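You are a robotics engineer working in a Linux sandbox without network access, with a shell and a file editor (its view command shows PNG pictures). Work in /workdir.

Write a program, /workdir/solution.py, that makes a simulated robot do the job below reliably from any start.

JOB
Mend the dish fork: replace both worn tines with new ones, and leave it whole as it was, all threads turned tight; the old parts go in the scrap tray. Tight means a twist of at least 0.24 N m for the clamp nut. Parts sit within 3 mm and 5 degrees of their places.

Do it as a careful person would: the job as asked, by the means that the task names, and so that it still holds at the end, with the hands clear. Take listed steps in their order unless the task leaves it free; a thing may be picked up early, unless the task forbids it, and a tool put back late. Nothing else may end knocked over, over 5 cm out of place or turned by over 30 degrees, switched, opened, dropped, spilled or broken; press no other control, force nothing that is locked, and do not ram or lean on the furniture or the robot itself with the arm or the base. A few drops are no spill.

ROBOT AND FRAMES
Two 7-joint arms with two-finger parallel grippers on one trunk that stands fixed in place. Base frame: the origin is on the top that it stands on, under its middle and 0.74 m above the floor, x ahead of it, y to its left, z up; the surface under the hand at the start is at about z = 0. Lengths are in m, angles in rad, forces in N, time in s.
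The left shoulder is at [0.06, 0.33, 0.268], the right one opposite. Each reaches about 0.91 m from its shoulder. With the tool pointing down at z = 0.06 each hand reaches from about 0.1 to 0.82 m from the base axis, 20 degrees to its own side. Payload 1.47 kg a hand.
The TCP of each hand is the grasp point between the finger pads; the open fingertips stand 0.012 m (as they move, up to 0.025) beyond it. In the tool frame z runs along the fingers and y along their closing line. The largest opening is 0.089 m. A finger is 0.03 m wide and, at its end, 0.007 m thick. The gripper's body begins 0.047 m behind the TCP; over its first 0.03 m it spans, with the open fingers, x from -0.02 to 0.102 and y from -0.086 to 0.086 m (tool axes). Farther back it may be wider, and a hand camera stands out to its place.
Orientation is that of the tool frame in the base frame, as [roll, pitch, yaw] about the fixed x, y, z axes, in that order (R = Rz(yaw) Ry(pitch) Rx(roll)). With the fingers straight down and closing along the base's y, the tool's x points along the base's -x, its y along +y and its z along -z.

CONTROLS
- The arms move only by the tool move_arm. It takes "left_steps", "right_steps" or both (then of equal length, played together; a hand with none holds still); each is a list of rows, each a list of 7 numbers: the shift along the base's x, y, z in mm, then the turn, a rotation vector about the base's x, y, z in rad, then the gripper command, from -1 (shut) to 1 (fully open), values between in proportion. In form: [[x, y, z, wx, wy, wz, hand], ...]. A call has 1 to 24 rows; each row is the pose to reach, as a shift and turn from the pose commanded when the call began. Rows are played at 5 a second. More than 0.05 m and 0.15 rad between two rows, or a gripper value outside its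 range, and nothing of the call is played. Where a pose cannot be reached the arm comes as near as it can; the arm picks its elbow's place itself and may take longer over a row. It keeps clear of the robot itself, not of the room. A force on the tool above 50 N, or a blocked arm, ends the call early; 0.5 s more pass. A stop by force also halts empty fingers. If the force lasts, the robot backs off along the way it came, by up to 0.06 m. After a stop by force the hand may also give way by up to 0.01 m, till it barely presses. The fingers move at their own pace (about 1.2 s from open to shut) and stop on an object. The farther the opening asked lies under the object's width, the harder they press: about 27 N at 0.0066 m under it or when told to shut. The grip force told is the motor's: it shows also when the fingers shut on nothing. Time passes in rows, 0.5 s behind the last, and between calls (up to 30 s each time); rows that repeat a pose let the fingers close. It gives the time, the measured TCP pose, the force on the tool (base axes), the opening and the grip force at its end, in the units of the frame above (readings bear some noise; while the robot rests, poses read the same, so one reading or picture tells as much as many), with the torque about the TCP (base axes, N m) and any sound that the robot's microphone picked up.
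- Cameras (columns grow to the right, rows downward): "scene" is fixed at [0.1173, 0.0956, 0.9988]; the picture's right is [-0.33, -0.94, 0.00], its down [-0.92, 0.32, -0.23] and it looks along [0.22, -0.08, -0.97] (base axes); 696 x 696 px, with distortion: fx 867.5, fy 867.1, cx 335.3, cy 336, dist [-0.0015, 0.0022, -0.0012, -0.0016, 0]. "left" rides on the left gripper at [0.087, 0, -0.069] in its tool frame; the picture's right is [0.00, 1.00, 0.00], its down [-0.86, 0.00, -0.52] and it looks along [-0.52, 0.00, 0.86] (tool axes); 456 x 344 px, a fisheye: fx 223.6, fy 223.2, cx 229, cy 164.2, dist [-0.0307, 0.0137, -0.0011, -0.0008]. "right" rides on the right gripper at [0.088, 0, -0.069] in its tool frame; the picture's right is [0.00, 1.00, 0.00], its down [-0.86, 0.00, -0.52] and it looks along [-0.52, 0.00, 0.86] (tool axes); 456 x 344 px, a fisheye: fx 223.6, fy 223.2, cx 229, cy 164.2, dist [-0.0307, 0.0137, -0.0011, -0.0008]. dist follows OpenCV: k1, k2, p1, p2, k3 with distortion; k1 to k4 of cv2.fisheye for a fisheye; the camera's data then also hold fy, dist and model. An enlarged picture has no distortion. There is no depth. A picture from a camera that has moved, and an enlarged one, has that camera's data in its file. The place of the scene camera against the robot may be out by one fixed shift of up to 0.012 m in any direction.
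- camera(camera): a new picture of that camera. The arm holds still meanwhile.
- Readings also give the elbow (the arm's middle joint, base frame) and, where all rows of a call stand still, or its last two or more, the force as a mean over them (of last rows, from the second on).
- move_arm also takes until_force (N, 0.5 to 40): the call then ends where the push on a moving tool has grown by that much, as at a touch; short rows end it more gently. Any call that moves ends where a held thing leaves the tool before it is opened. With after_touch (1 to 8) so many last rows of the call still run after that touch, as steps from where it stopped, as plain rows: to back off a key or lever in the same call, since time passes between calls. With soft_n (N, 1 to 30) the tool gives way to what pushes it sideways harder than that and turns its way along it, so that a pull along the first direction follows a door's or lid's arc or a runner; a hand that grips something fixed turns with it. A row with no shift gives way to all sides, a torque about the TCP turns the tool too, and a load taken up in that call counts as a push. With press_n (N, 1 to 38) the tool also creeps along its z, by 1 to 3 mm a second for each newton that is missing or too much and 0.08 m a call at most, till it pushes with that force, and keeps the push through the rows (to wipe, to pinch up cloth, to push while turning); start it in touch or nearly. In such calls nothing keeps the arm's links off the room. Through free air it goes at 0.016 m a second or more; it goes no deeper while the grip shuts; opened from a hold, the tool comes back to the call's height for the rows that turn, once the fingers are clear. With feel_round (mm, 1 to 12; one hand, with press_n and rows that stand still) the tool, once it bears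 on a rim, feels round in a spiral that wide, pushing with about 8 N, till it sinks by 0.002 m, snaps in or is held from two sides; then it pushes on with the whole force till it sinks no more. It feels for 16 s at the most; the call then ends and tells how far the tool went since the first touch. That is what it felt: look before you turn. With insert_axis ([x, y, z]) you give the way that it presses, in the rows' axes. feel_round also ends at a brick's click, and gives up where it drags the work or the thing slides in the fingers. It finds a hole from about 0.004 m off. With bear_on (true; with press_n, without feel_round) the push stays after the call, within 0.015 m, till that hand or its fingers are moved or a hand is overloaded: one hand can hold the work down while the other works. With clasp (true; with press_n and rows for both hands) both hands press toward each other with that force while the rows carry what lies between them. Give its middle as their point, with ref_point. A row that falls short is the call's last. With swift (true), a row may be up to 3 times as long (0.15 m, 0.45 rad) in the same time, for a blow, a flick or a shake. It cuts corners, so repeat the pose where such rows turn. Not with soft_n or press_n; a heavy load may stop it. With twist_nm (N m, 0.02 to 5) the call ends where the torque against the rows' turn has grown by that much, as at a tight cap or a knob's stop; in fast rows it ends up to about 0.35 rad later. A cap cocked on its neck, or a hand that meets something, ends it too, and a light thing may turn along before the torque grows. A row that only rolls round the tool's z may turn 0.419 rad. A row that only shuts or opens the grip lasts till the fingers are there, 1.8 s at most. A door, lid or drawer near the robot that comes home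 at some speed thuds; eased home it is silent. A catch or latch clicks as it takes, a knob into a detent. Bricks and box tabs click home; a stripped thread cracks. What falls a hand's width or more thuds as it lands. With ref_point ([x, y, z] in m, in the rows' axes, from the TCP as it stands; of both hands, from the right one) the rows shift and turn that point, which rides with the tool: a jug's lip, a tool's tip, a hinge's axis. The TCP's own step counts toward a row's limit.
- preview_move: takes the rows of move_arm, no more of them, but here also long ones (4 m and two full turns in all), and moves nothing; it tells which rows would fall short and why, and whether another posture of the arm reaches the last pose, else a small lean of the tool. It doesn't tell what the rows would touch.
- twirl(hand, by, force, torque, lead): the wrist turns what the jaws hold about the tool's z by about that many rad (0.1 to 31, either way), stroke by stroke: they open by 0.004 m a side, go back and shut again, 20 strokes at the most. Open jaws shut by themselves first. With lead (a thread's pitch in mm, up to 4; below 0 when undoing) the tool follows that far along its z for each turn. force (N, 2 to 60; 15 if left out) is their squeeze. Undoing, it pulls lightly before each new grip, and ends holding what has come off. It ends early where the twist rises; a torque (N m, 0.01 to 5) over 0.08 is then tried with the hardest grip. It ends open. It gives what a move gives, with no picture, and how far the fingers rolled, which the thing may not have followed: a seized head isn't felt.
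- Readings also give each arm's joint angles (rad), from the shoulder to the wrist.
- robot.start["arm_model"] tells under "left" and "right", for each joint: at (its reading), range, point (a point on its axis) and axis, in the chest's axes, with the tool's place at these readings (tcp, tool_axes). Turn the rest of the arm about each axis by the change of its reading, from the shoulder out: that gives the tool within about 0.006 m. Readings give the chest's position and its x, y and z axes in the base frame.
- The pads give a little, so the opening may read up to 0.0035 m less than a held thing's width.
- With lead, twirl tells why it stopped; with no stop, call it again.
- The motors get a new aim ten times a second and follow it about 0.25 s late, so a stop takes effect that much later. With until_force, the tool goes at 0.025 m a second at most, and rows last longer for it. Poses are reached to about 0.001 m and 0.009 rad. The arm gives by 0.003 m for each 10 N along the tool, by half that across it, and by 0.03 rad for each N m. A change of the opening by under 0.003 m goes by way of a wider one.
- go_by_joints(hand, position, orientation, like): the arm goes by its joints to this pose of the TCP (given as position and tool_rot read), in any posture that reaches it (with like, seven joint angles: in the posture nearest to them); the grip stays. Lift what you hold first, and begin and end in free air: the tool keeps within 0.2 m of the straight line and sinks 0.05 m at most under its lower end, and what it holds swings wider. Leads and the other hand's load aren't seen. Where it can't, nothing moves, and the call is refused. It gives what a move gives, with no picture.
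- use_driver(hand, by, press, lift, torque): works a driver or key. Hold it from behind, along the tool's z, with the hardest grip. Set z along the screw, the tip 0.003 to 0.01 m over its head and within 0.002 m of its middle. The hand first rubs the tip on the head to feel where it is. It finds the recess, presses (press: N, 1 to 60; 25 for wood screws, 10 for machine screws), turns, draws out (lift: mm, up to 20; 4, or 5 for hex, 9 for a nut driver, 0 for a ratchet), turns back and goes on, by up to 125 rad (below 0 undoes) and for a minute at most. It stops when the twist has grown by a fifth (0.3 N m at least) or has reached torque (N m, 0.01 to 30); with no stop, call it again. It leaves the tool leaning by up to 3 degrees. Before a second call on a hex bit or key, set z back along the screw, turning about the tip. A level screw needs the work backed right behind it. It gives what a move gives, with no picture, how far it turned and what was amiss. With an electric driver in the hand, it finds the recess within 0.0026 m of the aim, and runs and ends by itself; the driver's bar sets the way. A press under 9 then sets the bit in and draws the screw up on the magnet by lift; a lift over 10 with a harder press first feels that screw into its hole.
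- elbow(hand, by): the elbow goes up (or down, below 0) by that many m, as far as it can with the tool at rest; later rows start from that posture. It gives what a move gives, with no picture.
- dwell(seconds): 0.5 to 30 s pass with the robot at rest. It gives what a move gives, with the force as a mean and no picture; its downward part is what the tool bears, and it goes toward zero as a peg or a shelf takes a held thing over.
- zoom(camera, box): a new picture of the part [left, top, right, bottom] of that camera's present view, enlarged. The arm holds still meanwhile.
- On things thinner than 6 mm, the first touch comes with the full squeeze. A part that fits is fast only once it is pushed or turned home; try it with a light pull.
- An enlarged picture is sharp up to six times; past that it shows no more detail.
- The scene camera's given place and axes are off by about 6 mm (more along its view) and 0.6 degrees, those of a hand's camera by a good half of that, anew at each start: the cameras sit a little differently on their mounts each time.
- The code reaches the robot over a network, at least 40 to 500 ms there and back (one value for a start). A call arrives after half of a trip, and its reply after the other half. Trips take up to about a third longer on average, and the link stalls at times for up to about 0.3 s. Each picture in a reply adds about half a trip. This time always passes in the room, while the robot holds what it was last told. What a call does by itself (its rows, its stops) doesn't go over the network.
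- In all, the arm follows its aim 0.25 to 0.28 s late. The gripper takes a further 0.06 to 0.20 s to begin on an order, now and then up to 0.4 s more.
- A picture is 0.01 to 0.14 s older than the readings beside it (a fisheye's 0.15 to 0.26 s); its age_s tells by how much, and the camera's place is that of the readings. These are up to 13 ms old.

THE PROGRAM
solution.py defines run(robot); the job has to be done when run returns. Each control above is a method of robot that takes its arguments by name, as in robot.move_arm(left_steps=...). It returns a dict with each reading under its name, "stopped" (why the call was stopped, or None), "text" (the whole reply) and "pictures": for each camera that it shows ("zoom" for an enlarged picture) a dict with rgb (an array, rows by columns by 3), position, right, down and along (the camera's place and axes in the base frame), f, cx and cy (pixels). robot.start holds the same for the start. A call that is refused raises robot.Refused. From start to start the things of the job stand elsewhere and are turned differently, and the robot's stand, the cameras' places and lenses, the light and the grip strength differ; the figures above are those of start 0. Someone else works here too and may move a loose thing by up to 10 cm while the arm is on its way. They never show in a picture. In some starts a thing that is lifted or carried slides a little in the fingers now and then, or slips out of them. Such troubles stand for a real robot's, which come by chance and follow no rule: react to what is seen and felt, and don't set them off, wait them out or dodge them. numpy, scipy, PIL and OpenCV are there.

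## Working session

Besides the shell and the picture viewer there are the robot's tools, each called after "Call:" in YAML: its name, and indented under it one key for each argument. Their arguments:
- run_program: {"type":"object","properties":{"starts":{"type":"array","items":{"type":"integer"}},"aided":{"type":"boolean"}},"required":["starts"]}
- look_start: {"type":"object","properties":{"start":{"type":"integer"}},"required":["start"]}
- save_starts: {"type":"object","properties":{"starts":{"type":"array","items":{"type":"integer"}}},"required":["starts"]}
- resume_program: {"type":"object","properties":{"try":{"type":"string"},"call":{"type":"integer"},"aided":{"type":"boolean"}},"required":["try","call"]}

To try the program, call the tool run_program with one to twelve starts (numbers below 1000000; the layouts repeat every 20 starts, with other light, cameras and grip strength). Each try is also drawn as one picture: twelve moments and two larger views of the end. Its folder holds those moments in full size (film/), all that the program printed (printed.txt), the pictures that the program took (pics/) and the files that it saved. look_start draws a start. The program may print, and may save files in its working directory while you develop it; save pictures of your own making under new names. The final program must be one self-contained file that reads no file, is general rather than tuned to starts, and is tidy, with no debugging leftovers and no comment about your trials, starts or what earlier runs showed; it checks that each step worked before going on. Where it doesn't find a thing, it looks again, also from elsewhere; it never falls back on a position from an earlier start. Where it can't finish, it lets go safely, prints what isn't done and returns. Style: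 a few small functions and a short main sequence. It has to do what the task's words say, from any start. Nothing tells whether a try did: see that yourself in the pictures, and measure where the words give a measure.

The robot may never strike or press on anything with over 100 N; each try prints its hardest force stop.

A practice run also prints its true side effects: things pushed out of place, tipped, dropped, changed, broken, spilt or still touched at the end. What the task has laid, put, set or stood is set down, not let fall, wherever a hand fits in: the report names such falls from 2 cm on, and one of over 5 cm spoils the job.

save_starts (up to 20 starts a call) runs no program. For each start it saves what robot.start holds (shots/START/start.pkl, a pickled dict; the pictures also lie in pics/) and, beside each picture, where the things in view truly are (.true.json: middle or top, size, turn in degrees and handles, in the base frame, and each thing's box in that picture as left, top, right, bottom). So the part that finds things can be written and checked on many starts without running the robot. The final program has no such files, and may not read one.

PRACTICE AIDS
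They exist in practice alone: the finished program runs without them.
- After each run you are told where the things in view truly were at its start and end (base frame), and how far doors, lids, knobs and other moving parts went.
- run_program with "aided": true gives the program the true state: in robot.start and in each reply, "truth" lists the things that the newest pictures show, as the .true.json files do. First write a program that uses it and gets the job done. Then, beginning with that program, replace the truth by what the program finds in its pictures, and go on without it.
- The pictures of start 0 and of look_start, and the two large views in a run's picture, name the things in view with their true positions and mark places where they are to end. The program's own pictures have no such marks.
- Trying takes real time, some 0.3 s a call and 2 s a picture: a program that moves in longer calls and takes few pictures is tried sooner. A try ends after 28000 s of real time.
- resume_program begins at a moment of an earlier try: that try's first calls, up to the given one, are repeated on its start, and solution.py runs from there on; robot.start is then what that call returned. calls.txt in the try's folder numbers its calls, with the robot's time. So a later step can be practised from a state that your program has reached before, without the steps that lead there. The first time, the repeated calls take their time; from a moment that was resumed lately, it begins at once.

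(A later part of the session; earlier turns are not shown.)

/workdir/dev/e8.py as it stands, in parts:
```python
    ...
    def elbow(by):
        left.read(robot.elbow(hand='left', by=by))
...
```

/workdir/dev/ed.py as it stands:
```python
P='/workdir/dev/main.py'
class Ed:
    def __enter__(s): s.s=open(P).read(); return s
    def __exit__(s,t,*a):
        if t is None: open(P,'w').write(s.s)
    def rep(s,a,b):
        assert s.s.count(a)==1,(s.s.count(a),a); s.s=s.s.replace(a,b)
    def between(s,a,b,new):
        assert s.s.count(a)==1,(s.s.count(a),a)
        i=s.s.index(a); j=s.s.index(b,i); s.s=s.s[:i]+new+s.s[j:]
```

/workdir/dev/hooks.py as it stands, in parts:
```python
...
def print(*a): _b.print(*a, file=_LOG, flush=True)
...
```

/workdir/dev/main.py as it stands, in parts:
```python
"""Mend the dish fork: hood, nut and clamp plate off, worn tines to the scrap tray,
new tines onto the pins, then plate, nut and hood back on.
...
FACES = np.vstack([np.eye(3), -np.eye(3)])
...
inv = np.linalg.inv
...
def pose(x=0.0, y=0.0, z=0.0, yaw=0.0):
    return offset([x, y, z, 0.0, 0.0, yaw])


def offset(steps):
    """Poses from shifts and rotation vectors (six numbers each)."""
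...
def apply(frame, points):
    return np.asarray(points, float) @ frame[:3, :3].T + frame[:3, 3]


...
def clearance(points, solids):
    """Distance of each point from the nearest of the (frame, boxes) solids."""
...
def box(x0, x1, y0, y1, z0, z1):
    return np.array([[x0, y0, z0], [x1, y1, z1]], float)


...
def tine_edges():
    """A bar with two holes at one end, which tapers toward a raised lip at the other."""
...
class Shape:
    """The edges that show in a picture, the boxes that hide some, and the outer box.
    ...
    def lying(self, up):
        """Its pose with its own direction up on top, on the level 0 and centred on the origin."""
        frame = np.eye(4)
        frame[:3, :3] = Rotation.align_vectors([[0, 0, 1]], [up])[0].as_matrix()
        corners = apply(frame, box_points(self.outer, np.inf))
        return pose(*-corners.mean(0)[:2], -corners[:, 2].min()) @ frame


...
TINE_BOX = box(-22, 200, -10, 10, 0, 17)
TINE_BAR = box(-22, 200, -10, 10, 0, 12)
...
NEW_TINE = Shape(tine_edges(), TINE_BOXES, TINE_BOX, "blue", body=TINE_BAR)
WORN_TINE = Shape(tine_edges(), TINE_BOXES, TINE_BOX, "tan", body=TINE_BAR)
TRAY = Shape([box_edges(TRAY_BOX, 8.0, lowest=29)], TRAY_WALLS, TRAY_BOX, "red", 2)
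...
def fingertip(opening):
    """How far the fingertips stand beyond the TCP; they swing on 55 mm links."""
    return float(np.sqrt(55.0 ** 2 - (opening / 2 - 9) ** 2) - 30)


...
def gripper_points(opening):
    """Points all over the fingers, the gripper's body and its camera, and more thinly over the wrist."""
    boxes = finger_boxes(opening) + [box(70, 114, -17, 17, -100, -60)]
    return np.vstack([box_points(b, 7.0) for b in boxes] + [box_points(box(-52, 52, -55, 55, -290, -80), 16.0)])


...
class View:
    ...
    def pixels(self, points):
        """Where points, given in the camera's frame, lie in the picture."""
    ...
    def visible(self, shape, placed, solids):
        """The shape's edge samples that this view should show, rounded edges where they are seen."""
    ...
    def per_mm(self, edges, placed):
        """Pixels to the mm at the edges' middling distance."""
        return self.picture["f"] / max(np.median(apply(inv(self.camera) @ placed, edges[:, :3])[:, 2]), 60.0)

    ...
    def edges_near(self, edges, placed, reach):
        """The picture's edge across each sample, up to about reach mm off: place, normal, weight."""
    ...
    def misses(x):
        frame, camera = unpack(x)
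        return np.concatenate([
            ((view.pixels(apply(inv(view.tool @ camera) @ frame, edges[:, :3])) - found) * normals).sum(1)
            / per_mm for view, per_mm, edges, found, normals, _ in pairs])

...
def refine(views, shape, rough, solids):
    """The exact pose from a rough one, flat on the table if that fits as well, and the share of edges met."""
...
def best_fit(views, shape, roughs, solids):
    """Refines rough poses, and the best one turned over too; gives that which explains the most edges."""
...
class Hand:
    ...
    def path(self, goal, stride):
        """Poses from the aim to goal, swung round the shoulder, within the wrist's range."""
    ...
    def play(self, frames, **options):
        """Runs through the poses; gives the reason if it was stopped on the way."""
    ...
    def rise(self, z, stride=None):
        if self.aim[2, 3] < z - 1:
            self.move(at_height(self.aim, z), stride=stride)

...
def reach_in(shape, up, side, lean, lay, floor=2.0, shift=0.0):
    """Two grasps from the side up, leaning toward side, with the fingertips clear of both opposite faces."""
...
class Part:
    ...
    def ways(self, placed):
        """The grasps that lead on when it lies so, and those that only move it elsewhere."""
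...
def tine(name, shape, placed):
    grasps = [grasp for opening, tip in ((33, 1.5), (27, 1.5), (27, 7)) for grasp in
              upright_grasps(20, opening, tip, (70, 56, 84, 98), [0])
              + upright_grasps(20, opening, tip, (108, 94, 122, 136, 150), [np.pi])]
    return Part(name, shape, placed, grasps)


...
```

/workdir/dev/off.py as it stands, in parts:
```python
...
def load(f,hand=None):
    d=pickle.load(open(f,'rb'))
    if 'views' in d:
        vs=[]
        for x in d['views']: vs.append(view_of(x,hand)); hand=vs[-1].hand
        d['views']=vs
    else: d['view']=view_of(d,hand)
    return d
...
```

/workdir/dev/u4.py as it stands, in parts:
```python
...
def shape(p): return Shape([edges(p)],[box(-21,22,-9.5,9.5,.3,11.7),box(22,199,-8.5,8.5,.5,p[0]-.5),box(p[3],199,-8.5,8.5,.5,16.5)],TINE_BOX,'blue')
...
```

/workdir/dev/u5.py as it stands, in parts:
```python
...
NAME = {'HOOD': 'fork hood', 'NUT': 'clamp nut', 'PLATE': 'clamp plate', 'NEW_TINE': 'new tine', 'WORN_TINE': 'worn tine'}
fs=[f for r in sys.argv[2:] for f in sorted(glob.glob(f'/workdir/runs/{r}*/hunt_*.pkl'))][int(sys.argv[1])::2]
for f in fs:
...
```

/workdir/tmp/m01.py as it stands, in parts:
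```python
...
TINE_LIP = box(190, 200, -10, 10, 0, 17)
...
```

```bash
cd /workdir && sed -n 200,280p runs/023_start7/log.txt | grep -v "refine\|  fit" | cut -c1-290; cat dev/u9.py | head -40
```

```text
    #128 342s move l [185.1  47.3  26.6] rot -0.009 0.024 -1.850 o 30.8 g 0 F [0.3, -0.2, 0.4] Tz -0.03 q [1.1, -0.0, 0.1, 2.8, -0.0, 0.4, -0.7] ez 0.56 {'until_force': 5} 
    #129 344s move l [185.   47.4  26.7] rot -0.009 0.024 -1.852 o 20.1 g 28 F [-0.1, -1.4, 0.5] Tz -0.03 q [1.1, -0.0, 0.1, 2.8, -0.0, 0.4, -0.7] ez 0.56  
WAY new tine up [ 0. -0. -1.] to [ 0.  0. -1.] tool [-0.  0. -1.]
    #130 346s move l [183.5  48.5  54.5] rot -0.009 0.026 -1.852 o 20.1 g 28 F [0.1, -0.2, -1.0] Tz 0.01 q [1.1, -0.2, 0.1, 2.8, 0.0, 0.5, -0.7] ez 0.57  
set_down new tine [sim 346 real 537]
    #132 350s move l [183.2  48.3 145.4] rot -0.009 0.026 -1.852 o 20.1 g 28 F [-0.7, -0.9, -0.3] Tz -0.01 q [1.1, -0.4, 0.1, 2.7, 0.0, 0.9, -0.7] ez 0.56  
    #133 356s move l [ 181.1 -146.9  145.7] rot -0.006 0.002 1.190 o 20.1 g 28 F [-0.6, 0.5, -0.9] Tz 0.01 q [0.9, 0.2, 0.4, 2.1, -0.1, 0.9, 2.6] ez 0.55  
    #134 357s move l [ 176.4 -170.8  146.3] rot -0.002 0.002 1.571 o 20.1 g 27 F [0.3, -0.1, -0.4] Tz -0.01 q [1.1, 0.2, 0.3, 2.0, -0.1, 0.9, 3.0] ez 0.54  
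    #135 359s move l [ 177.4 -170.8   53.6] rot -0.002 0.002 1.569 o 20.1 g 28 F [0.2, 0.0, -1.0] Tz -0.03 q [1.1, 0.4, 0.3, 2.1, -0.2, 0.7, 3.0] ez 0.51  
    #137 362s move l [ 177.  -170.3   37. ] rot -0.002 0.002 1.569 o 20.1 g 28 F [0.2, 0.1, -1.0] Tz 0.02 q [1.1, 0.4, 0.2, 2.1, -0.2, 0.6, 3.0] ez 0.51  
    #138 363s move l [ 175.7 -169.7   37.3] rot -0.002 0.002 1.569 o 20.1 g 28 F [-0.1, -0.4, -0.5] Tz -0.03 q [1.1, 0.4, 0.2, 2.1, -0.2, 0.6, 3.0] ez 0.51  
    #139 364s move l [ 175.8 -169.7   37.2] rot -0.002 0.002 1.569 o 20.1 g 28 F [0.3, -0.3, -1.4] Tz -0.02 q [1.1, 0.4, 0.2, 2.1, -0.2, 0.6, 3.0] ez 0.51  
    #140 365s move l [ 176.8 -169.5   36.9] rot -0.008 -0.009 1.569 o 20.1 g 28 F [0.1, -0.2, -0.9] Tz 0.0 q [1.1, 0.4, 0.2, 2.1, -0.2, 0.7, 3.0] ez 0.51  
    #141 366s move l [ 176.2 -171.    36.5] rot -0.005 -0.009 1.569 o 20.1 g 28 F [-0.4, -0.7, -0.7] Tz -0.02 q [1.1, 0.5, 0.2, 2.1, -0.2, 0.7, 3.0] ez 0.51  
    #142 369s move l [ 176.3 -170.5   28. ] rot -0.002 0.004 1.566 o 20.1 g 28 F [-1.5, 0.4, 0.9] Tz 0.04 q [1.2, 0.5, 0.2, 2.1, -0.1, 0.6, 3.0] ez 0.51 {'until_force': 4.0} ['stopped in row 6 (left hand): the force on the tool changed ']
  down new tine short -0.6
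    #143 370s move l [ 176.2 -169.6   27.9] rot -0.002 0.002 1.566 o 30.8 g 0 F [0.2, -0.1, -1.8] Tz -0.03 q [1.2, 0.5, 0.2, 2.1, -0.1, 0.6, 3.0] ez 0.51  
    #144 372s move l [ 175.  -168.1   87.9] rot -0.002 0.004 1.566 o 30.8 g 0 F [-0.9, 0.3, 0.4] Tz 0.01 q [1.2, 0.3, 0.2, 2.1, -0.1, 0.8, 3.0] ez 0.53  
    #150 376s move l [ 177.2 -167.8  138.8] rot -0.002 0.000 1.566 o 30.8 g 0 F [0.0, 1.0, -1.0] Tz 0.0 q [1.2, 0.2, 0.2, 2.0, -0.1, 0.9, 2.9] ez 0.54  
    #151 378s move l [ 178.6 -119.4  138.2] rot -0.002 0.000 1.566 o 30.8 g 0 F [0.5, 0.2, -0.4] Tz -0.02 q [1.1, 0.1, 0.2, 2.2, -0.0, 0.8, 2.9] ez 0.56  
    #152 379s move l [ 175.9 -120.5   85.7] rot -0.002 -0.002 1.566 o 30.8 g 0 F [-0.1, -0.6, 0.5] Tz 0.0 q [1.1, 0.2, 0.2, 2.2, -0.1, 0.7, 2.9] ez 0.55  
close_on new tine [sim 379 real 586]
    #155 382s move l [ 176.1 -119.9  141.2] rot -0.002 0.000 1.566 o 30.8 g 0 F [-0.8, 0.6, -0.4] Tz 0.0 q [1.1, 0.1, 0.2, 2.2, -0.0, 0.9, 2.9] ez 0.56  
    #156 388s move l [177.9 -12.3 142. ] rot -0.002 -0.681 -0.789 o 30.8 g 0 F [0.1, 0.1, -0.4] Tz 0.0 q [1.0, -0.5, 0.2, 2.9, -1.3, 0.2, 1.6] ez 0.55  
    #157 390s move l [175.2  22.9 140.6] rot 0.000 -0.901 -1.578 o 30.8 g 0 F [0.2, -0.5, 0.4] Tz 0.03 q [1.9, -0.8, -1.2, 2.8, -3.1, -0.0, 2.1] ez 0.50  
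    #158 392s elbo l [175.   23.  140.5] rot 0.001 -0.901 -1.576 o 30.8 g 0 F [0.2, 0.4, 0.8] Tz 0.04 q [1.9, -0.8, -1.2, 2.8, -3.1, -0.0, 2.1] ez 0.50 {'by': 0.3} ['left hand out of reach, approached as far as the arm can: row 1']
    #159 393s move l [177.5  23.2  70.3] rot 0.001 -0.901 -1.576 o 30.8 g 0 F [-0.2, -0.2, -0.1] Tz -0.01 q [2.2, -0.9, -1.7, 2.8, -3.1, 0.2, 1.8] ez 0.45  
    #160 394s move l [177.    7.2  55.1] rot 0.001 -0.901 -1.576 o 30.8 g 0 F [0.0, 0.8, 0.0] Tz 0.0 q [2.3, -0.9, -1.8, 2.8, -3.1, 0.2, 1.7] ez 0.43  
    #161 396s move l [177.    7.5  55.2] rot 0.001 -0.901 -1.576 o 30.8 g 0 F [-0.2, 0.6, -0.5] Tz -0.01 q [2.3, -1.0, -1.8, 2.8, -3.0, 0.3, 1.6] ez 0.42  
    #162 398s move l [176.3 -24.7  30.6] rot 0.001 -0.901 -1.576 o 30.8 g 0 F [-0.1, 0.2, 0.4] Tz 0.0 q [2.4, -1.2, -2.0, 2.7, -2.8, 0.4, 1.2] ez 0.35 {'until_force': 5} 
    #163 400s move l [176.3 -24.6  30.7] rot 0.001 -0.901 -1.576 o 20.0 g 28 F [0.7, -0.7, -0.1] Tz 0.02 q [2.4, -1.2, -2.0, 2.7, -2.8, 0.4, 1.2] ez 0.35  
WAY new tine up [ 0. -0. -1.] to [ 0.  0. -1.] tool [ 0.8 -0.  -0.6]
    #164 403s move l [175.4 -23.3  57.9] rot 0.006 -0.904 -1.581 o 20.0 g 28 F [0.0, 0.2, -0.5] Tz -0.01 q [2.4, -1.2, -1.9, 2.8, -2.8, 0.4, 1.2] ez 0.37  
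turn_over new tine [sim 403 real 608]
    #175 410s move l [175.7 -21.8 305.1] rot 0.006 -0.902 -1.580 o 20.0 g 28 F [0.1, 0.2, -0.4] Tz -0.01 q [1.1, -0.5, -0.3, 2.5, -2.3, -0.6, 1.8] ez 0.55  
    #176 413s move l [179.4  87.2 307.2] rot 0.004 0.516 -1.571 o 20.0 g 28 F [-0.2, -0.5, -0.4] Tz -0.04 q [-0.9, -0.4, 1.9, 1.8, -3.1, -1.7, 2.4] ez 0.53  ['left hand out of reach, approached as far as the arm can: row 12 (row 12: joint 5, 6 at its end (1 is at the shoulder); short by 0.
    #177 415s move l [183.9  53.2 307.6] rot 0.007 0.054 -1.570 o 20.0 g 28 F [-0.5, 0.6, -0.4] Tz 0.01 q [-0.4, -0.4, 1.3, 1.9, -2.8, -1.4, 2.3] ez 0.55  
TROUBLE 37 the left hand did not arrive (None)
    #180 418s move l [184.7  38.6 333.4] rot 0.007 0.056 -1.571 o 20.0 g 28 F [0.0, -0.6, -1.0] Tz 0.01 q [-0.6, -0.4, 1.4, 1.8, -2.8, -1.5, 2.3] ez 0.55 {'until_force': 15} 
turn_over new tine [sim 418 real 633]
    #238 444s move l [263.6 -63.4 328. ] rot 0.012 0.266 -2.278 o 20.0 g 27 F [-0.5, 0.6, -0.8] Tz -0.01 q [-1.6, -0.6, 2.5, 1.0, -3.1, -1.7, 1.9] ez 0.48  ['left hand out of reach, approached as far as the arm can: row 8 (row 8: joint 5, 6 at its end (1 is at the shoulder); short by 0.017
    #239 445s move l [260.5 -61.1 328.5] rot 0.004 0.255 -2.265 o 20.0 g 27 F [0.8, -0.4, -0.9] Tz 0.01 q [-1.6, -0.6, 2.5, 1.0, -3.1, -1.7, 1.9] ez 0.48  ['left hand out of reach, approached as far as the arm can: row 1 (row 1: joint 5, 6 at its end (1 is at the shoulder); short by 0.009 
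TROUBLE 38 the left hand did not arrive (None)
    #242 447s move l [259.3 -60.4 333.5] rot 0.013 0.250 -2.264 o 20.0 g 28 F [-0.3, -0.3, -0.7] Tz -0.01 q [-1.6, -0.6, 2.5, 1.0, -3.1, -1.7, 1.9] ez 0.49 {'until_force': 15} ['left hand out of reach, approached as far as the arm can: row 2 (row 2: joint 5, 6 at its end (1 is at the shoul
turn_over new tine [sim 447 real 733]
    #276 476s move l [ 448.3 -170.1  292.6] rot 0.016 0.932 1.691 o 20.0 g 28 F [-0.2, 0.0, -0.3] Tz -0.01 q [-2.2, -0.6, 2.6, 1.5, -1.8, -1.0, -1.6] ez 0.49  
    #277 477s move l [ 457.2 -173.6  289.8] rot 0.014 0.960 1.594 o 20.0 g 28 F [-0.3, -0.4, -0.9] Tz 0.02 q [-2.3, -0.7, 2.6, 1.3, -1.8, -1.1, -1.7] ez 0.47  
    #278 478s move l [ 458.5 -165.5  264.9] rot 0.023 0.944 1.607 o 20.0 g 28 F [-0.6, 0.0, -0.6] Tz 0.0 q [-2.2, -0.7, 2.6, 1.4, -1.7, -1.1, -1.7] ez 0.47  
TROUBLE 39 the left hand did not arrive (None)
    #281 481s move l [ 458.9 -140.3  283.7] rot 0.023 0.942 1.609 o 20.0 g 28 F [0.4, -0.2, -0.7] Tz -0.03 q [-2.2, -0.6, 2.6, 1.5, -1.8, -1.1, -1.7] ez 0.49 {'until_force': 15} 
    #282 482s move l [ 458.8 -139.4  326.7] rot 0.023 0.942 1.609 o 20.0 g 28 F [-0.9, 0.3, -0.2] Tz 0.03 q [-2.2, -0.6, 2.5, 1.3, -1.8, -1.2, -1.6] ez 0.49  
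    #283 483s move l [ 460.9 -130.7  301.9] rot 0.041 0.931 1.637 o 20.0 g 28 F [0.1, 0.8, -1.0] Tz 0.0 q [-2.2, -0.6, 2.6, 1.4, -1.8, -1.1, -1.7] ez 0.49  
TROUBLE 40 the left hand did not arrive (None)
    #286 486s move l [ 460.  -106.5  320.1] rot 0.041 0.931 1.637 o 20.0 g 28 F [-0.2, 1.0, -0.8] Tz 0.03 q [-2.3, -0.5, 2.5, 1.5, -1.8, -1.2, -1.7] ez 0.50 {'until_force': 15} 
    #287 487s move l [ 458.8 -107.   325.2] rot 0.041 0.931 1.635 o 20.0 g 28 F [0.1, 0.5, 0.1] Tz 0.0 q [-2.2, -0.5, 2.5, 1.5, -1.8, -1.2, -1.6] ez 0.50  
    #288 488s move l [457.6 -98.  300. ] rot 0.058 0.920 1.658 o 20.0 g 28 F [0.3, -0.7, -0.9] Tz 0.0 q [-2.2, -0.5, 2.5, 1.5, -1.8, -1.2, -1.7] ez 0.50  
TROUBLE 41 the left hand did not arrive (None)
    #291 491s move l [459.8 -74.8 319. ] rot 0.058 0.920 1.658 o 20.0 g 28 F [-0.2, 0.1, -0.7] Tz -0.02 q [-2.3, -0.5, 2.5, 1.5, -1.9, -1.2, -1.7] ez 0.51 {'until_force': 15} 
    #292 492s move l [459.5 -74.4 325.7] rot 0.058 0.920 1.658 o 20.0 g 28 F [0.5, -0.6, -1.5] Tz -0.04 q [-2.3, -0.5, 2.5, 1.5, -1.9, -1.2, -1.7] ez 0.51  
    #293 493s move l [459.8 -65.8 301.7] rot 0.065 0.903 1.672 o 20.0 g 27 F [0.1, -0.8, -0.3] Tz -0.01 q [-2.3, -0.5, 2.5, 1.6, -1.9, -1.2, -1.7] ez 0.51  
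TROUBLE 42 the left hand did not arrive (None)
    #296 496s move l [459.8 -42.2 318.8] rot 0.067 0.903 1.674 o 20.0 g 28 F [-0.7, -0.9, -0.5] Tz -0.02 q [-2.3, -0.4, 2.5, 1.6, -1.9, -1.2, -1.7] ez 0.52 {'until_force': 15} 
    #297 497s move l [460.5 -43.4 325.3] rot 0.067 0.903 1.674 o 20.0 g 28 F [-0.6, -0.2, -1.0] Tz 0.01 q [-2.3, -0.4, 2.5, 1.6, -1.9, -1.2, -1.7] ez 0.51  
    #298 498s move l [462.1 -36.7 300. ] rot 0.081 0.886 1.691 o 20.0 g 27 F [0.5, 0.5, -1.3] Tz -0.01 q [-2.3, -0.4, 2.5, 1.6, -1.9, -1.2, -1.8] ez 0.52  
TROUBLE 43 the left hand did not arrive (None)
    #301 501s move l [462.5 -10.4 319.2] rot 0.081 0.886 1.691 o 20.0 g 28 F [0.1, 0.8, -0.8] Tz 0.02 q [-2.3, -0.4, 2.5, 1.6, -1.9, -1.3, -1.8] ez 0.52 {'until_force': 15} 
    #302 502s move l [462.2 -10.7 325.6] rot 0.083 0.887 1.691 o 20.0 g 28 F [1.0, -0.3, -0.5] Tz -0.04 q [-2.3, -0.4, 2.4, 1.6, -1.9, -1.3, -1.7] ez 0.52  
    #303 503s move l [464.1  -1.2 302.7] rot 0.097 0.876 1.707 o 20.0 g 28 F [-0.6, -0.7, -0.6] Tz 0.01 q [-2.3, -0.4, 2.4, 1.7, -1.9, -1.3, -1.8] ez 0.52  
TROUBLE 44 the left hand did not arrive (None)
FAILED the left hand did not arrive (None)
turn_over new tine [sim 503 real 870]
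    #330 526s move l [463.9  -2.3 326.9] rot 0.098 0.869 1.708 o 20.0 g 28 F [0.2, -0.3, -1.0] Tz -0.01 q [-2.3, -0.4, 2.5, 1.6, -2.0, -1.3, -1.7] ez 0.52  
    #331 527s move l [465.7   7.1 303.4] rot 0.102 0.852 1.722 o 20.0 g 28 F [-0.4, -0.4, 0.1] Tz 0.02 q [-2.3, -0.4, 2.4, 1.7, -1.9, -1.3, -1.8] ez 0.52  
TROUBLE 45 the left hand did not arrive (None)
    #334 533s move l [464.2   5.7 254.7] rot 0.101 0.852 1.721 o 20.0 g 28 F [0.4, -0.2, 0.0] Tz 0.02 q [-2.4, -0.5, 2.5, 1.8, -1.9, -1.2, -1.9] ez 0.52 {'until_force': 4.0} 
from off import *
sh=NEW_TINE; P=sh.lying(FACES[5]); part=tine('t',sh,P)
for g in part.ways(P)[0]:
    T=P@g.tool; tip=T@pose(z=fingertip(20)); pts=apply(T,gripper_points(g.opening))
    print(apply(inv(P),tip[:3,3]).round(1),T[:3,0].round(2),T[:3,2].round(2),pts[:,2].min().round(1), 'low corner', apply(g.tool,[[-15,0,fingertip(20)]]).round(1))
```

```bash
cd /workdir && head -1302 solution.py | diff - dev/main.py; ls runs/023_start7 | head; grep -c . runs/023_start7/calls.txt; sed -n 276,284p runs/023_start7/calls.txt | cut -c1-200; grep -n go_by runs/023_start7/calls.txt | cut -c1-250
```

```text
calls.txt
film
film.png
fit_001.jpg
fit_001.pkl
fit_002.jpg
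fit_002.pkl
fit_003.jpg
fit_003.pkl
fit_004.jpg
339
276 475.6 s move_arm
277 476.8 s move_arm
278 477.8 s move_arm
279 478.1 s camera
280 478.5 s camera
281 480.6 s move_arm
282 482.0 s move_arm
283 483.1 s move_arm
284 483.4 s camera
3:3 8.7 s go_by_joints
```

```bash
cd /workdir/dev && cp main.py main_v5.py && cat > v1.py <<'EOF'
from off import *
import sys
FLIP=pose(z=6)@offset([0,0,0,np.pi,0,0])@pose(z=-6)
fs=[f for r in ('019','021','022','023') for f in sorted(glob.glob(f'/workdir/runs/{r}*/hunt_*.pkl'))][int(sys.argv[1])::2]
NAME={'NEW_TINE': 'new tine', 'WORN_TINE': 'worn tine'}
def lip(vs,sh,p,solids):
    la=ln=0
    for v in vs:
        ed=v.visible(sh,p,solids)
        if len(ed)<=20: continue
        e,nn,w=v.edges_near(ed,p,0.7); px=v.pixels(apply(inv(v.camera)@p,ed[:,:3]))
        ok=(np.hypot(*(e-px).T)<0.45*v.per_mm(ed,p))&(w>0.1); l=(ed[:,0]>186)&(ed[:,2]>12)
        la+=ok[l].sum(); ln+=l.sum()
    return f'{la/max(ln,1):.2f}/{ln}'
for f in fs:
    d=load(f)
    if d.get('margin',99)>60 or not d.get('truth') or 'TINE' not in d['shape']: continue
    sh=getattr(M,d['shape']); vs=d['views']; p,s=best_fit(vs,sh,[d['last'],*d['rough'][:6]],d['solids']); mid=apply(p,sh.middle)
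    t=min((t for t in d['truth'] if t['name']==NAME[d['shape']]),key=lambda t:np.linalg.norm(1000*np.array(t['centre'])-mid))
    e=np.linalg.norm(1000*np.array(t['centre'])-mid)
    if e>25: continue
    q,s2=refine(vs,sh,p@FLIP,d['solids'])
    print(f[-24:-13].split('/')[-1][-11:],f[-7:-4],d['shape'][:1],f"true {t['tilt']} e{e:.0f} | {np.degrees(np.arccos(np.clip(p[2,2],-1,1))):.0f} s{s:.2f} lip {lip(vs,sh,p,d['solids'])} | flip s{s2:.2f} lip {lip(vs,sh,q,d['solids'])}",flush=True)
EOF
(OMP_NUM_THREADS=1 timeout 560 python v1.py 0 > /tmp/a0.txt 2>&1 &  OMP_NUM_THREADS=1 timeout 560 python v1.py 1 > /tmp/a1.txt 2>&1; wait); sort -k5,5n /tmp/a0.txt /tmp/a1.txt | cut -c1-100
```

```text
019_start13 044 N true 0 e1 | 0 s0.81 lip 0.87/126 | flip s0.00 lip 0.55/42
019_start13 048 N true 0 e1 | 0 s0.86 lip 0.84/126 | flip s0.00 lip 0.23/48
019_start13 058 N true 0 e1 | 0 s0.76 lip 0.73/116 | flip s0.00 lip 0.33/39
019_start14 042 N true 0 e1 | 0 s0.88 lip 0.86/124 | flip s0.00 lip 0.43/28
019_start16 043 W true 0 e0 | 0 s0.86 lip 0.90/124 | flip s0.79 lip 0.21/28
019_start16 054 N true 0 e1 | 0 s0.88 lip 0.88/125 | flip s0.00 lip 0.29/38
019_start8 044 N true 0 e1 | 0 s0.88 lip 0.94/125 | flip s0.00 lip 0.08/39
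019_start9 028 W true 0 e0 | 0 s0.80 lip 0.73/102 | flip s0.00 lip 0.23/22
021_start0 015 N true 0 e1 | 0 s0.83 lip 0.83/124 | flip s0.00 lip 0.24/29
021_start0 018 N true 0 e1 | 0 s0.90 lip 0.89/124 | flip s0.00 lip 0.13/31
021_start0 021 N true 0 e1 | 0 s0.79 lip 0.69/124 | flip s0.00 lip 0.25/28
021_start13 024 N true 0 e1 | 0 s0.94 lip 0.87/124 | flip s0.00 lip 0.14/29
021_start13 028 N true 0 e1 | 0 s0.90 lip 0.90/125 | flip s0.00 lip 0.34/38
021_start3 018 N true 0 e1 | 0 s0.87 lip 0.92/125 | flip s0.00 lip 0.29/38
021_start3 021 N true 0 e1 | 0 s0.76 lip 0.77/124 | flip s0.00 lip 0.54/28
021_start3 024 N true 0 e1 | 0 s0.85 lip 0.88/124 | flip s0.00 lip 0.29/28
021_start5 015 N true 0 e1 | 0 s0.92 lip 0.82/125 | flip s0.00 lip 0.32/38
021_start5 040 N true 0 e1 | 0 s0.84 lip 0.81/124 | flip s0.00 lip 0.14/28
021_start7 015 N true 0 e1 | 0 s0.88 lip 0.73/123 | flip s0.00 lip 0.10/21
021_start8 013 N true 0 e1 | 0 s0.90 lip 0.87/125 | flip s0.00 lip 0.26/38
021_start8 035 N true 0 e1 | 0 s0.96 lip 0.89/124 | flip s0.00 lip 0.32/28
023_start0 015 N true 0 e1 | 0 s0.80 lip 0.88/124 | flip s0.00 lip 0.25/28
023_start0 018 N true 0 e1 | 0 s0.88 lip 0.85/124 | flip s0.00 lip 0.17/29
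023_start13 015 N true 0 e1 | 0 s0.86 lip 0.83/123 | flip s0.00 lip 0.24/21
023_start13 018 N true 0 e1 | 0 s0.61 lip 0.62/125 | flip s0.00 lip 0.21/38
023_start13 020 N true 0 e1 | 0 s0.84 lip 0.81/125 | flip s0.00 lip 0.29/38
023_start13 032 N true 0 e1 | 0 s0.88 lip 0.88/125 | flip s0.00 lip 0.05/21
023_start17 026 N true 0 e1 | 1 s0.88 lip 0.87/125 | flip s0.00 lip 0.29/38
023_start17 036 N true 0 e1 | 1 s0.88 lip 0.75/124 | flip s0.00 lip 0.54/28
023_start17 042 N true 0 e1 | 0 s0.80 lip 0.71/125 | flip s0.00 lip 0.32/38
023_start17 045 N true 0 e0 | 1 s0.85 lip 0.79/123 | flip s0.00 lip 0.29/21
023_start5 038 N true 0 e1 | 0 s0.83 lip 0.73/124 | flip s0.00 lip 0.50/28
023_start7 015 N true 0 e1 | 0 s0.91 lip 0.90/124 | flip s0.00 lip 0.19/21
023_start7 025 N true 0 e1 | 0 s0.89 lip 0.86/125 | flip s0.00 lip 0.55/38
023_start9 018 N true 0 e1 | 0 s0.91 lip 0.90/124 | flip s0.00 lip 0.10/31
023_start9 028 N true 0 e0 | 1 s0.95 lip 0.89/123 | flip s0.00 lip 0.24/21
019_start7 053 N true 1 e0 | 1 s0.84 lip 0.85/125 | flip s0.00 lip 0.45/38
019_start9 052 N true 5 e0 | 5 s0.87 lip 0.92/124 | flip s0.00 lip 0.36/22
019_start6 052 N true 17 e0 | 17 s0.95 lip 0.87/125 | flip s0.86 lip 0.20/35
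021_start8 016 N true 17 e1 | 17 s0.75 lip 0.79/124 | flip s0.00 lip 0.32/28
019_start2 031 W true 90 e7 | 134 s0.43 lip 0.18/61 | flip s0.39 lip 0.30/104
019_start2 033 W true 90 e0 | 90 s0.86 lip 0.81/94 | flip s0.75 lip 0.14/58
019_start7 042 W true 90 e1 | 90 s0.81 lip 0.90/107 | flip s0.67 lip 0.04/80
019_start8 036 W true 90 e0 | 90 s0.70 lip 0.67/85 | flip s0.59 lip 0.03/94
019_start8 040 W true 90 e1 | 88 s0.69 lip 0.63/82 | flip s0.63 lip 0.12/85
021_start8 019 N true 90 e1 | 90 s0.72 lip 0.77/98 | flip s0.64 lip 0.10/80
023_start0 021 N true 90 e0 | 90 s0.72 lip 0.67/73 | flip s0.54 lip 0.07/113
023_start17 013 N true 90 e2 | 89 s0.75 lip 0.68/66 | flip s0.59 lip 0.01/122
023_start17 029 N true 90 e1 | 90 s0.66 lip 0.66/88 | flip s0.60 lip 0.09/93
023_start7 018 N true 90 e1 | 90 s0.70 lip 0.75/85 | flip s0.54 lip 0.10/97
023_start9 021 N true 90 e0 | 90 s0.67 lip 0.80/97 | flip s0.49 lip 0.00/85
023_start9 035 N true 90 e1 | 90 s0.85 lip 0.81/70 | flip s0.66 lip 0.18/107
019_start6 035 W true 163 e0 | 163 s0.84 lip 0.93/27 | flip s0.70 lip 0.21/124
019_start5 049 N true 179 e1 | 178 s0.87 lip 1.00/9 | flip s0.82 lip 0.23/31
021_start13 015 N true 179 e1 | 179 s0.83 lip 0.75/28 | flip s0.67 lip 0.21/124
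021_start3 015 N true 179 e0 | 179 s0.82 lip 0.82/28 | flip s0.68 lip 0.06/124
021_start5 018 N true 179 e0 | 179 s0.79 lip 0.53/34 | flip s0.69 lip 0.36/125
021_start5 022 N true 179 e0 | 178 s0.85 lip 0.68/31 | flip s0.69 lip 0.56/124
021_start5 031 N true 179 e1 | 179 s0.87 lip 0.75/48 | flip s0.69 lip 0.08/126
021_start7 018 N true 179 e0 | 179 s0.81 lip 0.79/28 | flip s0.67 lip 0.17/124
021_start7 021 N true 179 e0 | 179 s0.79 lip 0.61/28 | flip s0.67 lip 0.16/124
021_start7 030 N true 179 e1 | 178 s0.81 lip 0.83/48 | flip s0.65 lip 0.12/126
021_start7 039 N true 179 e1 | 179 s0.85 lip 0.90/48 | flip s0.71 lip 0.17/126
023_start13 023 N true 179 e1 | 172 s0.69 lip 0.39/33 | flip s0.63 lip 0.46/125
023_start13 025 N true 179 e1 | 173 s0.69 lip 0.66/38 | flip s0.60 lip 0.49/125
023_start13 027 N true 179 e1 | 174 s0.68 lip 0.45/38 | flip s0.60 lip 0.42/125
023_start13 029 N true 179 e6 | 2 s0.65 lip 0.27/124 | flip s0.66 lip 0.37/38
023_start17 039 N true 179 e1 | 178 s0.79 lip 0.61/38 | flip s0.69 lip 0.34/125
023_start5 015 N true 179 e1 | 178 s0.90 lip 0.90/31 | flip s0.72 lip 0.28/124
023_start5 025 N true 179 e1 | 179 s0.94 lip 1.00/25 | flip s0.76 lip 0.19/124
023_start5 029 N true 179 e0 | 179 s0.92 lip 0.61/31 | flip s0.76 lip 0.18/124
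023_start7 028 N true 179 e1 | 179 s0.92 lip 1.00/28 | flip s0.76 lip 0.25/124
023_start9 015 N true 179 e0 | 179 s0.87 lip 0.84/31 | flip s0.70 lip 0.19/124
023_start9 031 N true 179 e1 | 179 s0.89 lip 0.72/18 | flip s0.79 lip 0.23/112
```

```bash
cd /workdir/dev && python - <<'EOF'
from ed import Ed
with Ed() as e:
    e.rep('''    The fingers can close on the box body. The shape is the same in each of its twins' poses.
    """

    def __init__(self, edges, boxes, outer, colour, turns=1, flips=1, body=None):
        self.edges, self.boxes, self.outer, self.colour = np.vstack(edges), boxes, outer, colour
''','''    The fingers can close on the box body. The shape is the same in each of its twins' poses.
    The edges in the boxes telltale are those that tell which way up it is.
    """

    def __init__(self, edges, boxes, outer, colour, turns=1, flips=1, body=None, telltale=()):
        self.edges, self.boxes, self.outer, self.colour = np.vstack(edges), boxes, outer, colour
        self.telltale = [(np.eye(4), telltale)]
''')
    e.rep('''NEW_TINE = Shape(tine_edges(), TINE_BOXES, TINE_BOX, "blue", body=TINE_BAR)
WORN_TINE = Shape(tine_edges(), TINE_BOXES, TINE_BOX, "tan", body=TINE_BAR)
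''','''NEW_TINE, WORN_TINE = (Shape(tine_edges(), TINE_BOXES, TINE_BOX, colour, body=TINE_BAR, telltale=[TINE_LIP])
                       for colour in ("blue", "tan"))
''')
    e.rep('''TINE_BOXES = [''','''TINE_LIP = box(186, 201, -11, 11, 12, 18)
TINE_BOXES = [''')
    e.rep('''    return placed, float(np.mean((abs(misses(x)) < 0.45) & (weight > 0.1)))
''','''    met = (abs(misses(x)) < 0.45) & (weight > 0.1)
    telling = met[clearance(np.vstack([pair[2][:, :3] for pair in pairs]), shape.telltale) == 0]
    return placed, min(met.mean(), telling.mean() + 0.15 if len(telling) > 60 else 1.0)
''')
    e.rep('''            self.play(self.path(self.tool, 35.0))
            raise''','''            self.play(self.path(self.tool, 5.0), until_force=15)
            self.aim = self.tool
            raise''')
    e.rep('''        """Puts right an upper arm that has rolled far round."""
        if abs(self.joints[2]) > 1.45:
            self.rise(350)''','''        """Puts right an arm that has rolled far round above or below its elbow."""
        if abs(self.joints[2]) > 1.45 or abs(self.joints[4]) > 2.0:
            self.rise(350)''')
    e.rep("shifts = (0, 25, 50, 75) if","shifts = (0, 25, 50, 75, 100) if")
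EOF
cat > v2.py <<'EOF'
from off import *
sh=NEW_TINE; P=sh.lying(FACES[1]); part=tine('t',sh,P)
for g in part.ways(P)[0]:
    print([apply(T,gripper_points(o))[:,2].min().round(2) for T in (P@g.tool,g.lay@g.tool) for o in (g.width,g.opening)], apply(g.tool,[0,0,fingertip(20)]))
EOF
python v2.py
```

```text
[np.float64(12.5), np.float64(12.42), np.float64(3.17), np.float64(0.94)] [89.    2.43  6.  ]
[np.float64(12.5), np.float64(12.42), np.float64(3.17), np.float64(0.94)] [89.    2.43  6.  ]
[np.float64(12.5), np.float64(12.42), np.float64(3.17), np.float64(0.94)] [89.    2.43  6.  ]
[np.float64(12.5), np.float64(12.42), np.float64(3.17), np.float64(0.94)] [89.    2.43  6.  ]
```

```bash
cd /workdir/dev && python - <<'EOF'
from ed import Ed
with Ed() as e:
    e.rep('''            # Set down half rolled over, a bar that lay on its side falls flat.
            return [grasp._replace(opening=grasp.width + 6) for side in sides if up[1] for grasp in reach_in(
                shape, up, side, 0.0, shape.lying(0.95 * up + FACES[2]), 12.5)], moving
''','''            # Set down half rolled over, a bar that lay on its side falls flat.
            rolled = pose(z=2) @ shape.lying(0.95 * up + FACES[2])
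            return [grasp._replace(opening=grasp.width + 6) for side in sides if up[1]
                    for grasp in reach_in(shape, up, side, 0.0, rolled, 12.5)], moving
''')
EOF
python v2.py; cd ..; cat dev/main.py dev/hooks.py > solution.py
```

```text
[np.float64(12.5), np.float64(12.42), np.float64(5.17), np.float64(2.94)] [89.    2.43  6.  ]
[np.float64(12.5), np.float64(12.42), np.float64(5.17), np.float64(2.94)] [89.    2.43  6.  ]
[np.float64(12.5), np.float64(12.42), np.float64(5.17), np.float64(2.94)] [89.    2.43  6.  ]
[np.float64(12.5), np.float64(12.42), np.float64(5.17), np.float64(2.94)] [89.    2.43  6.  ]
```

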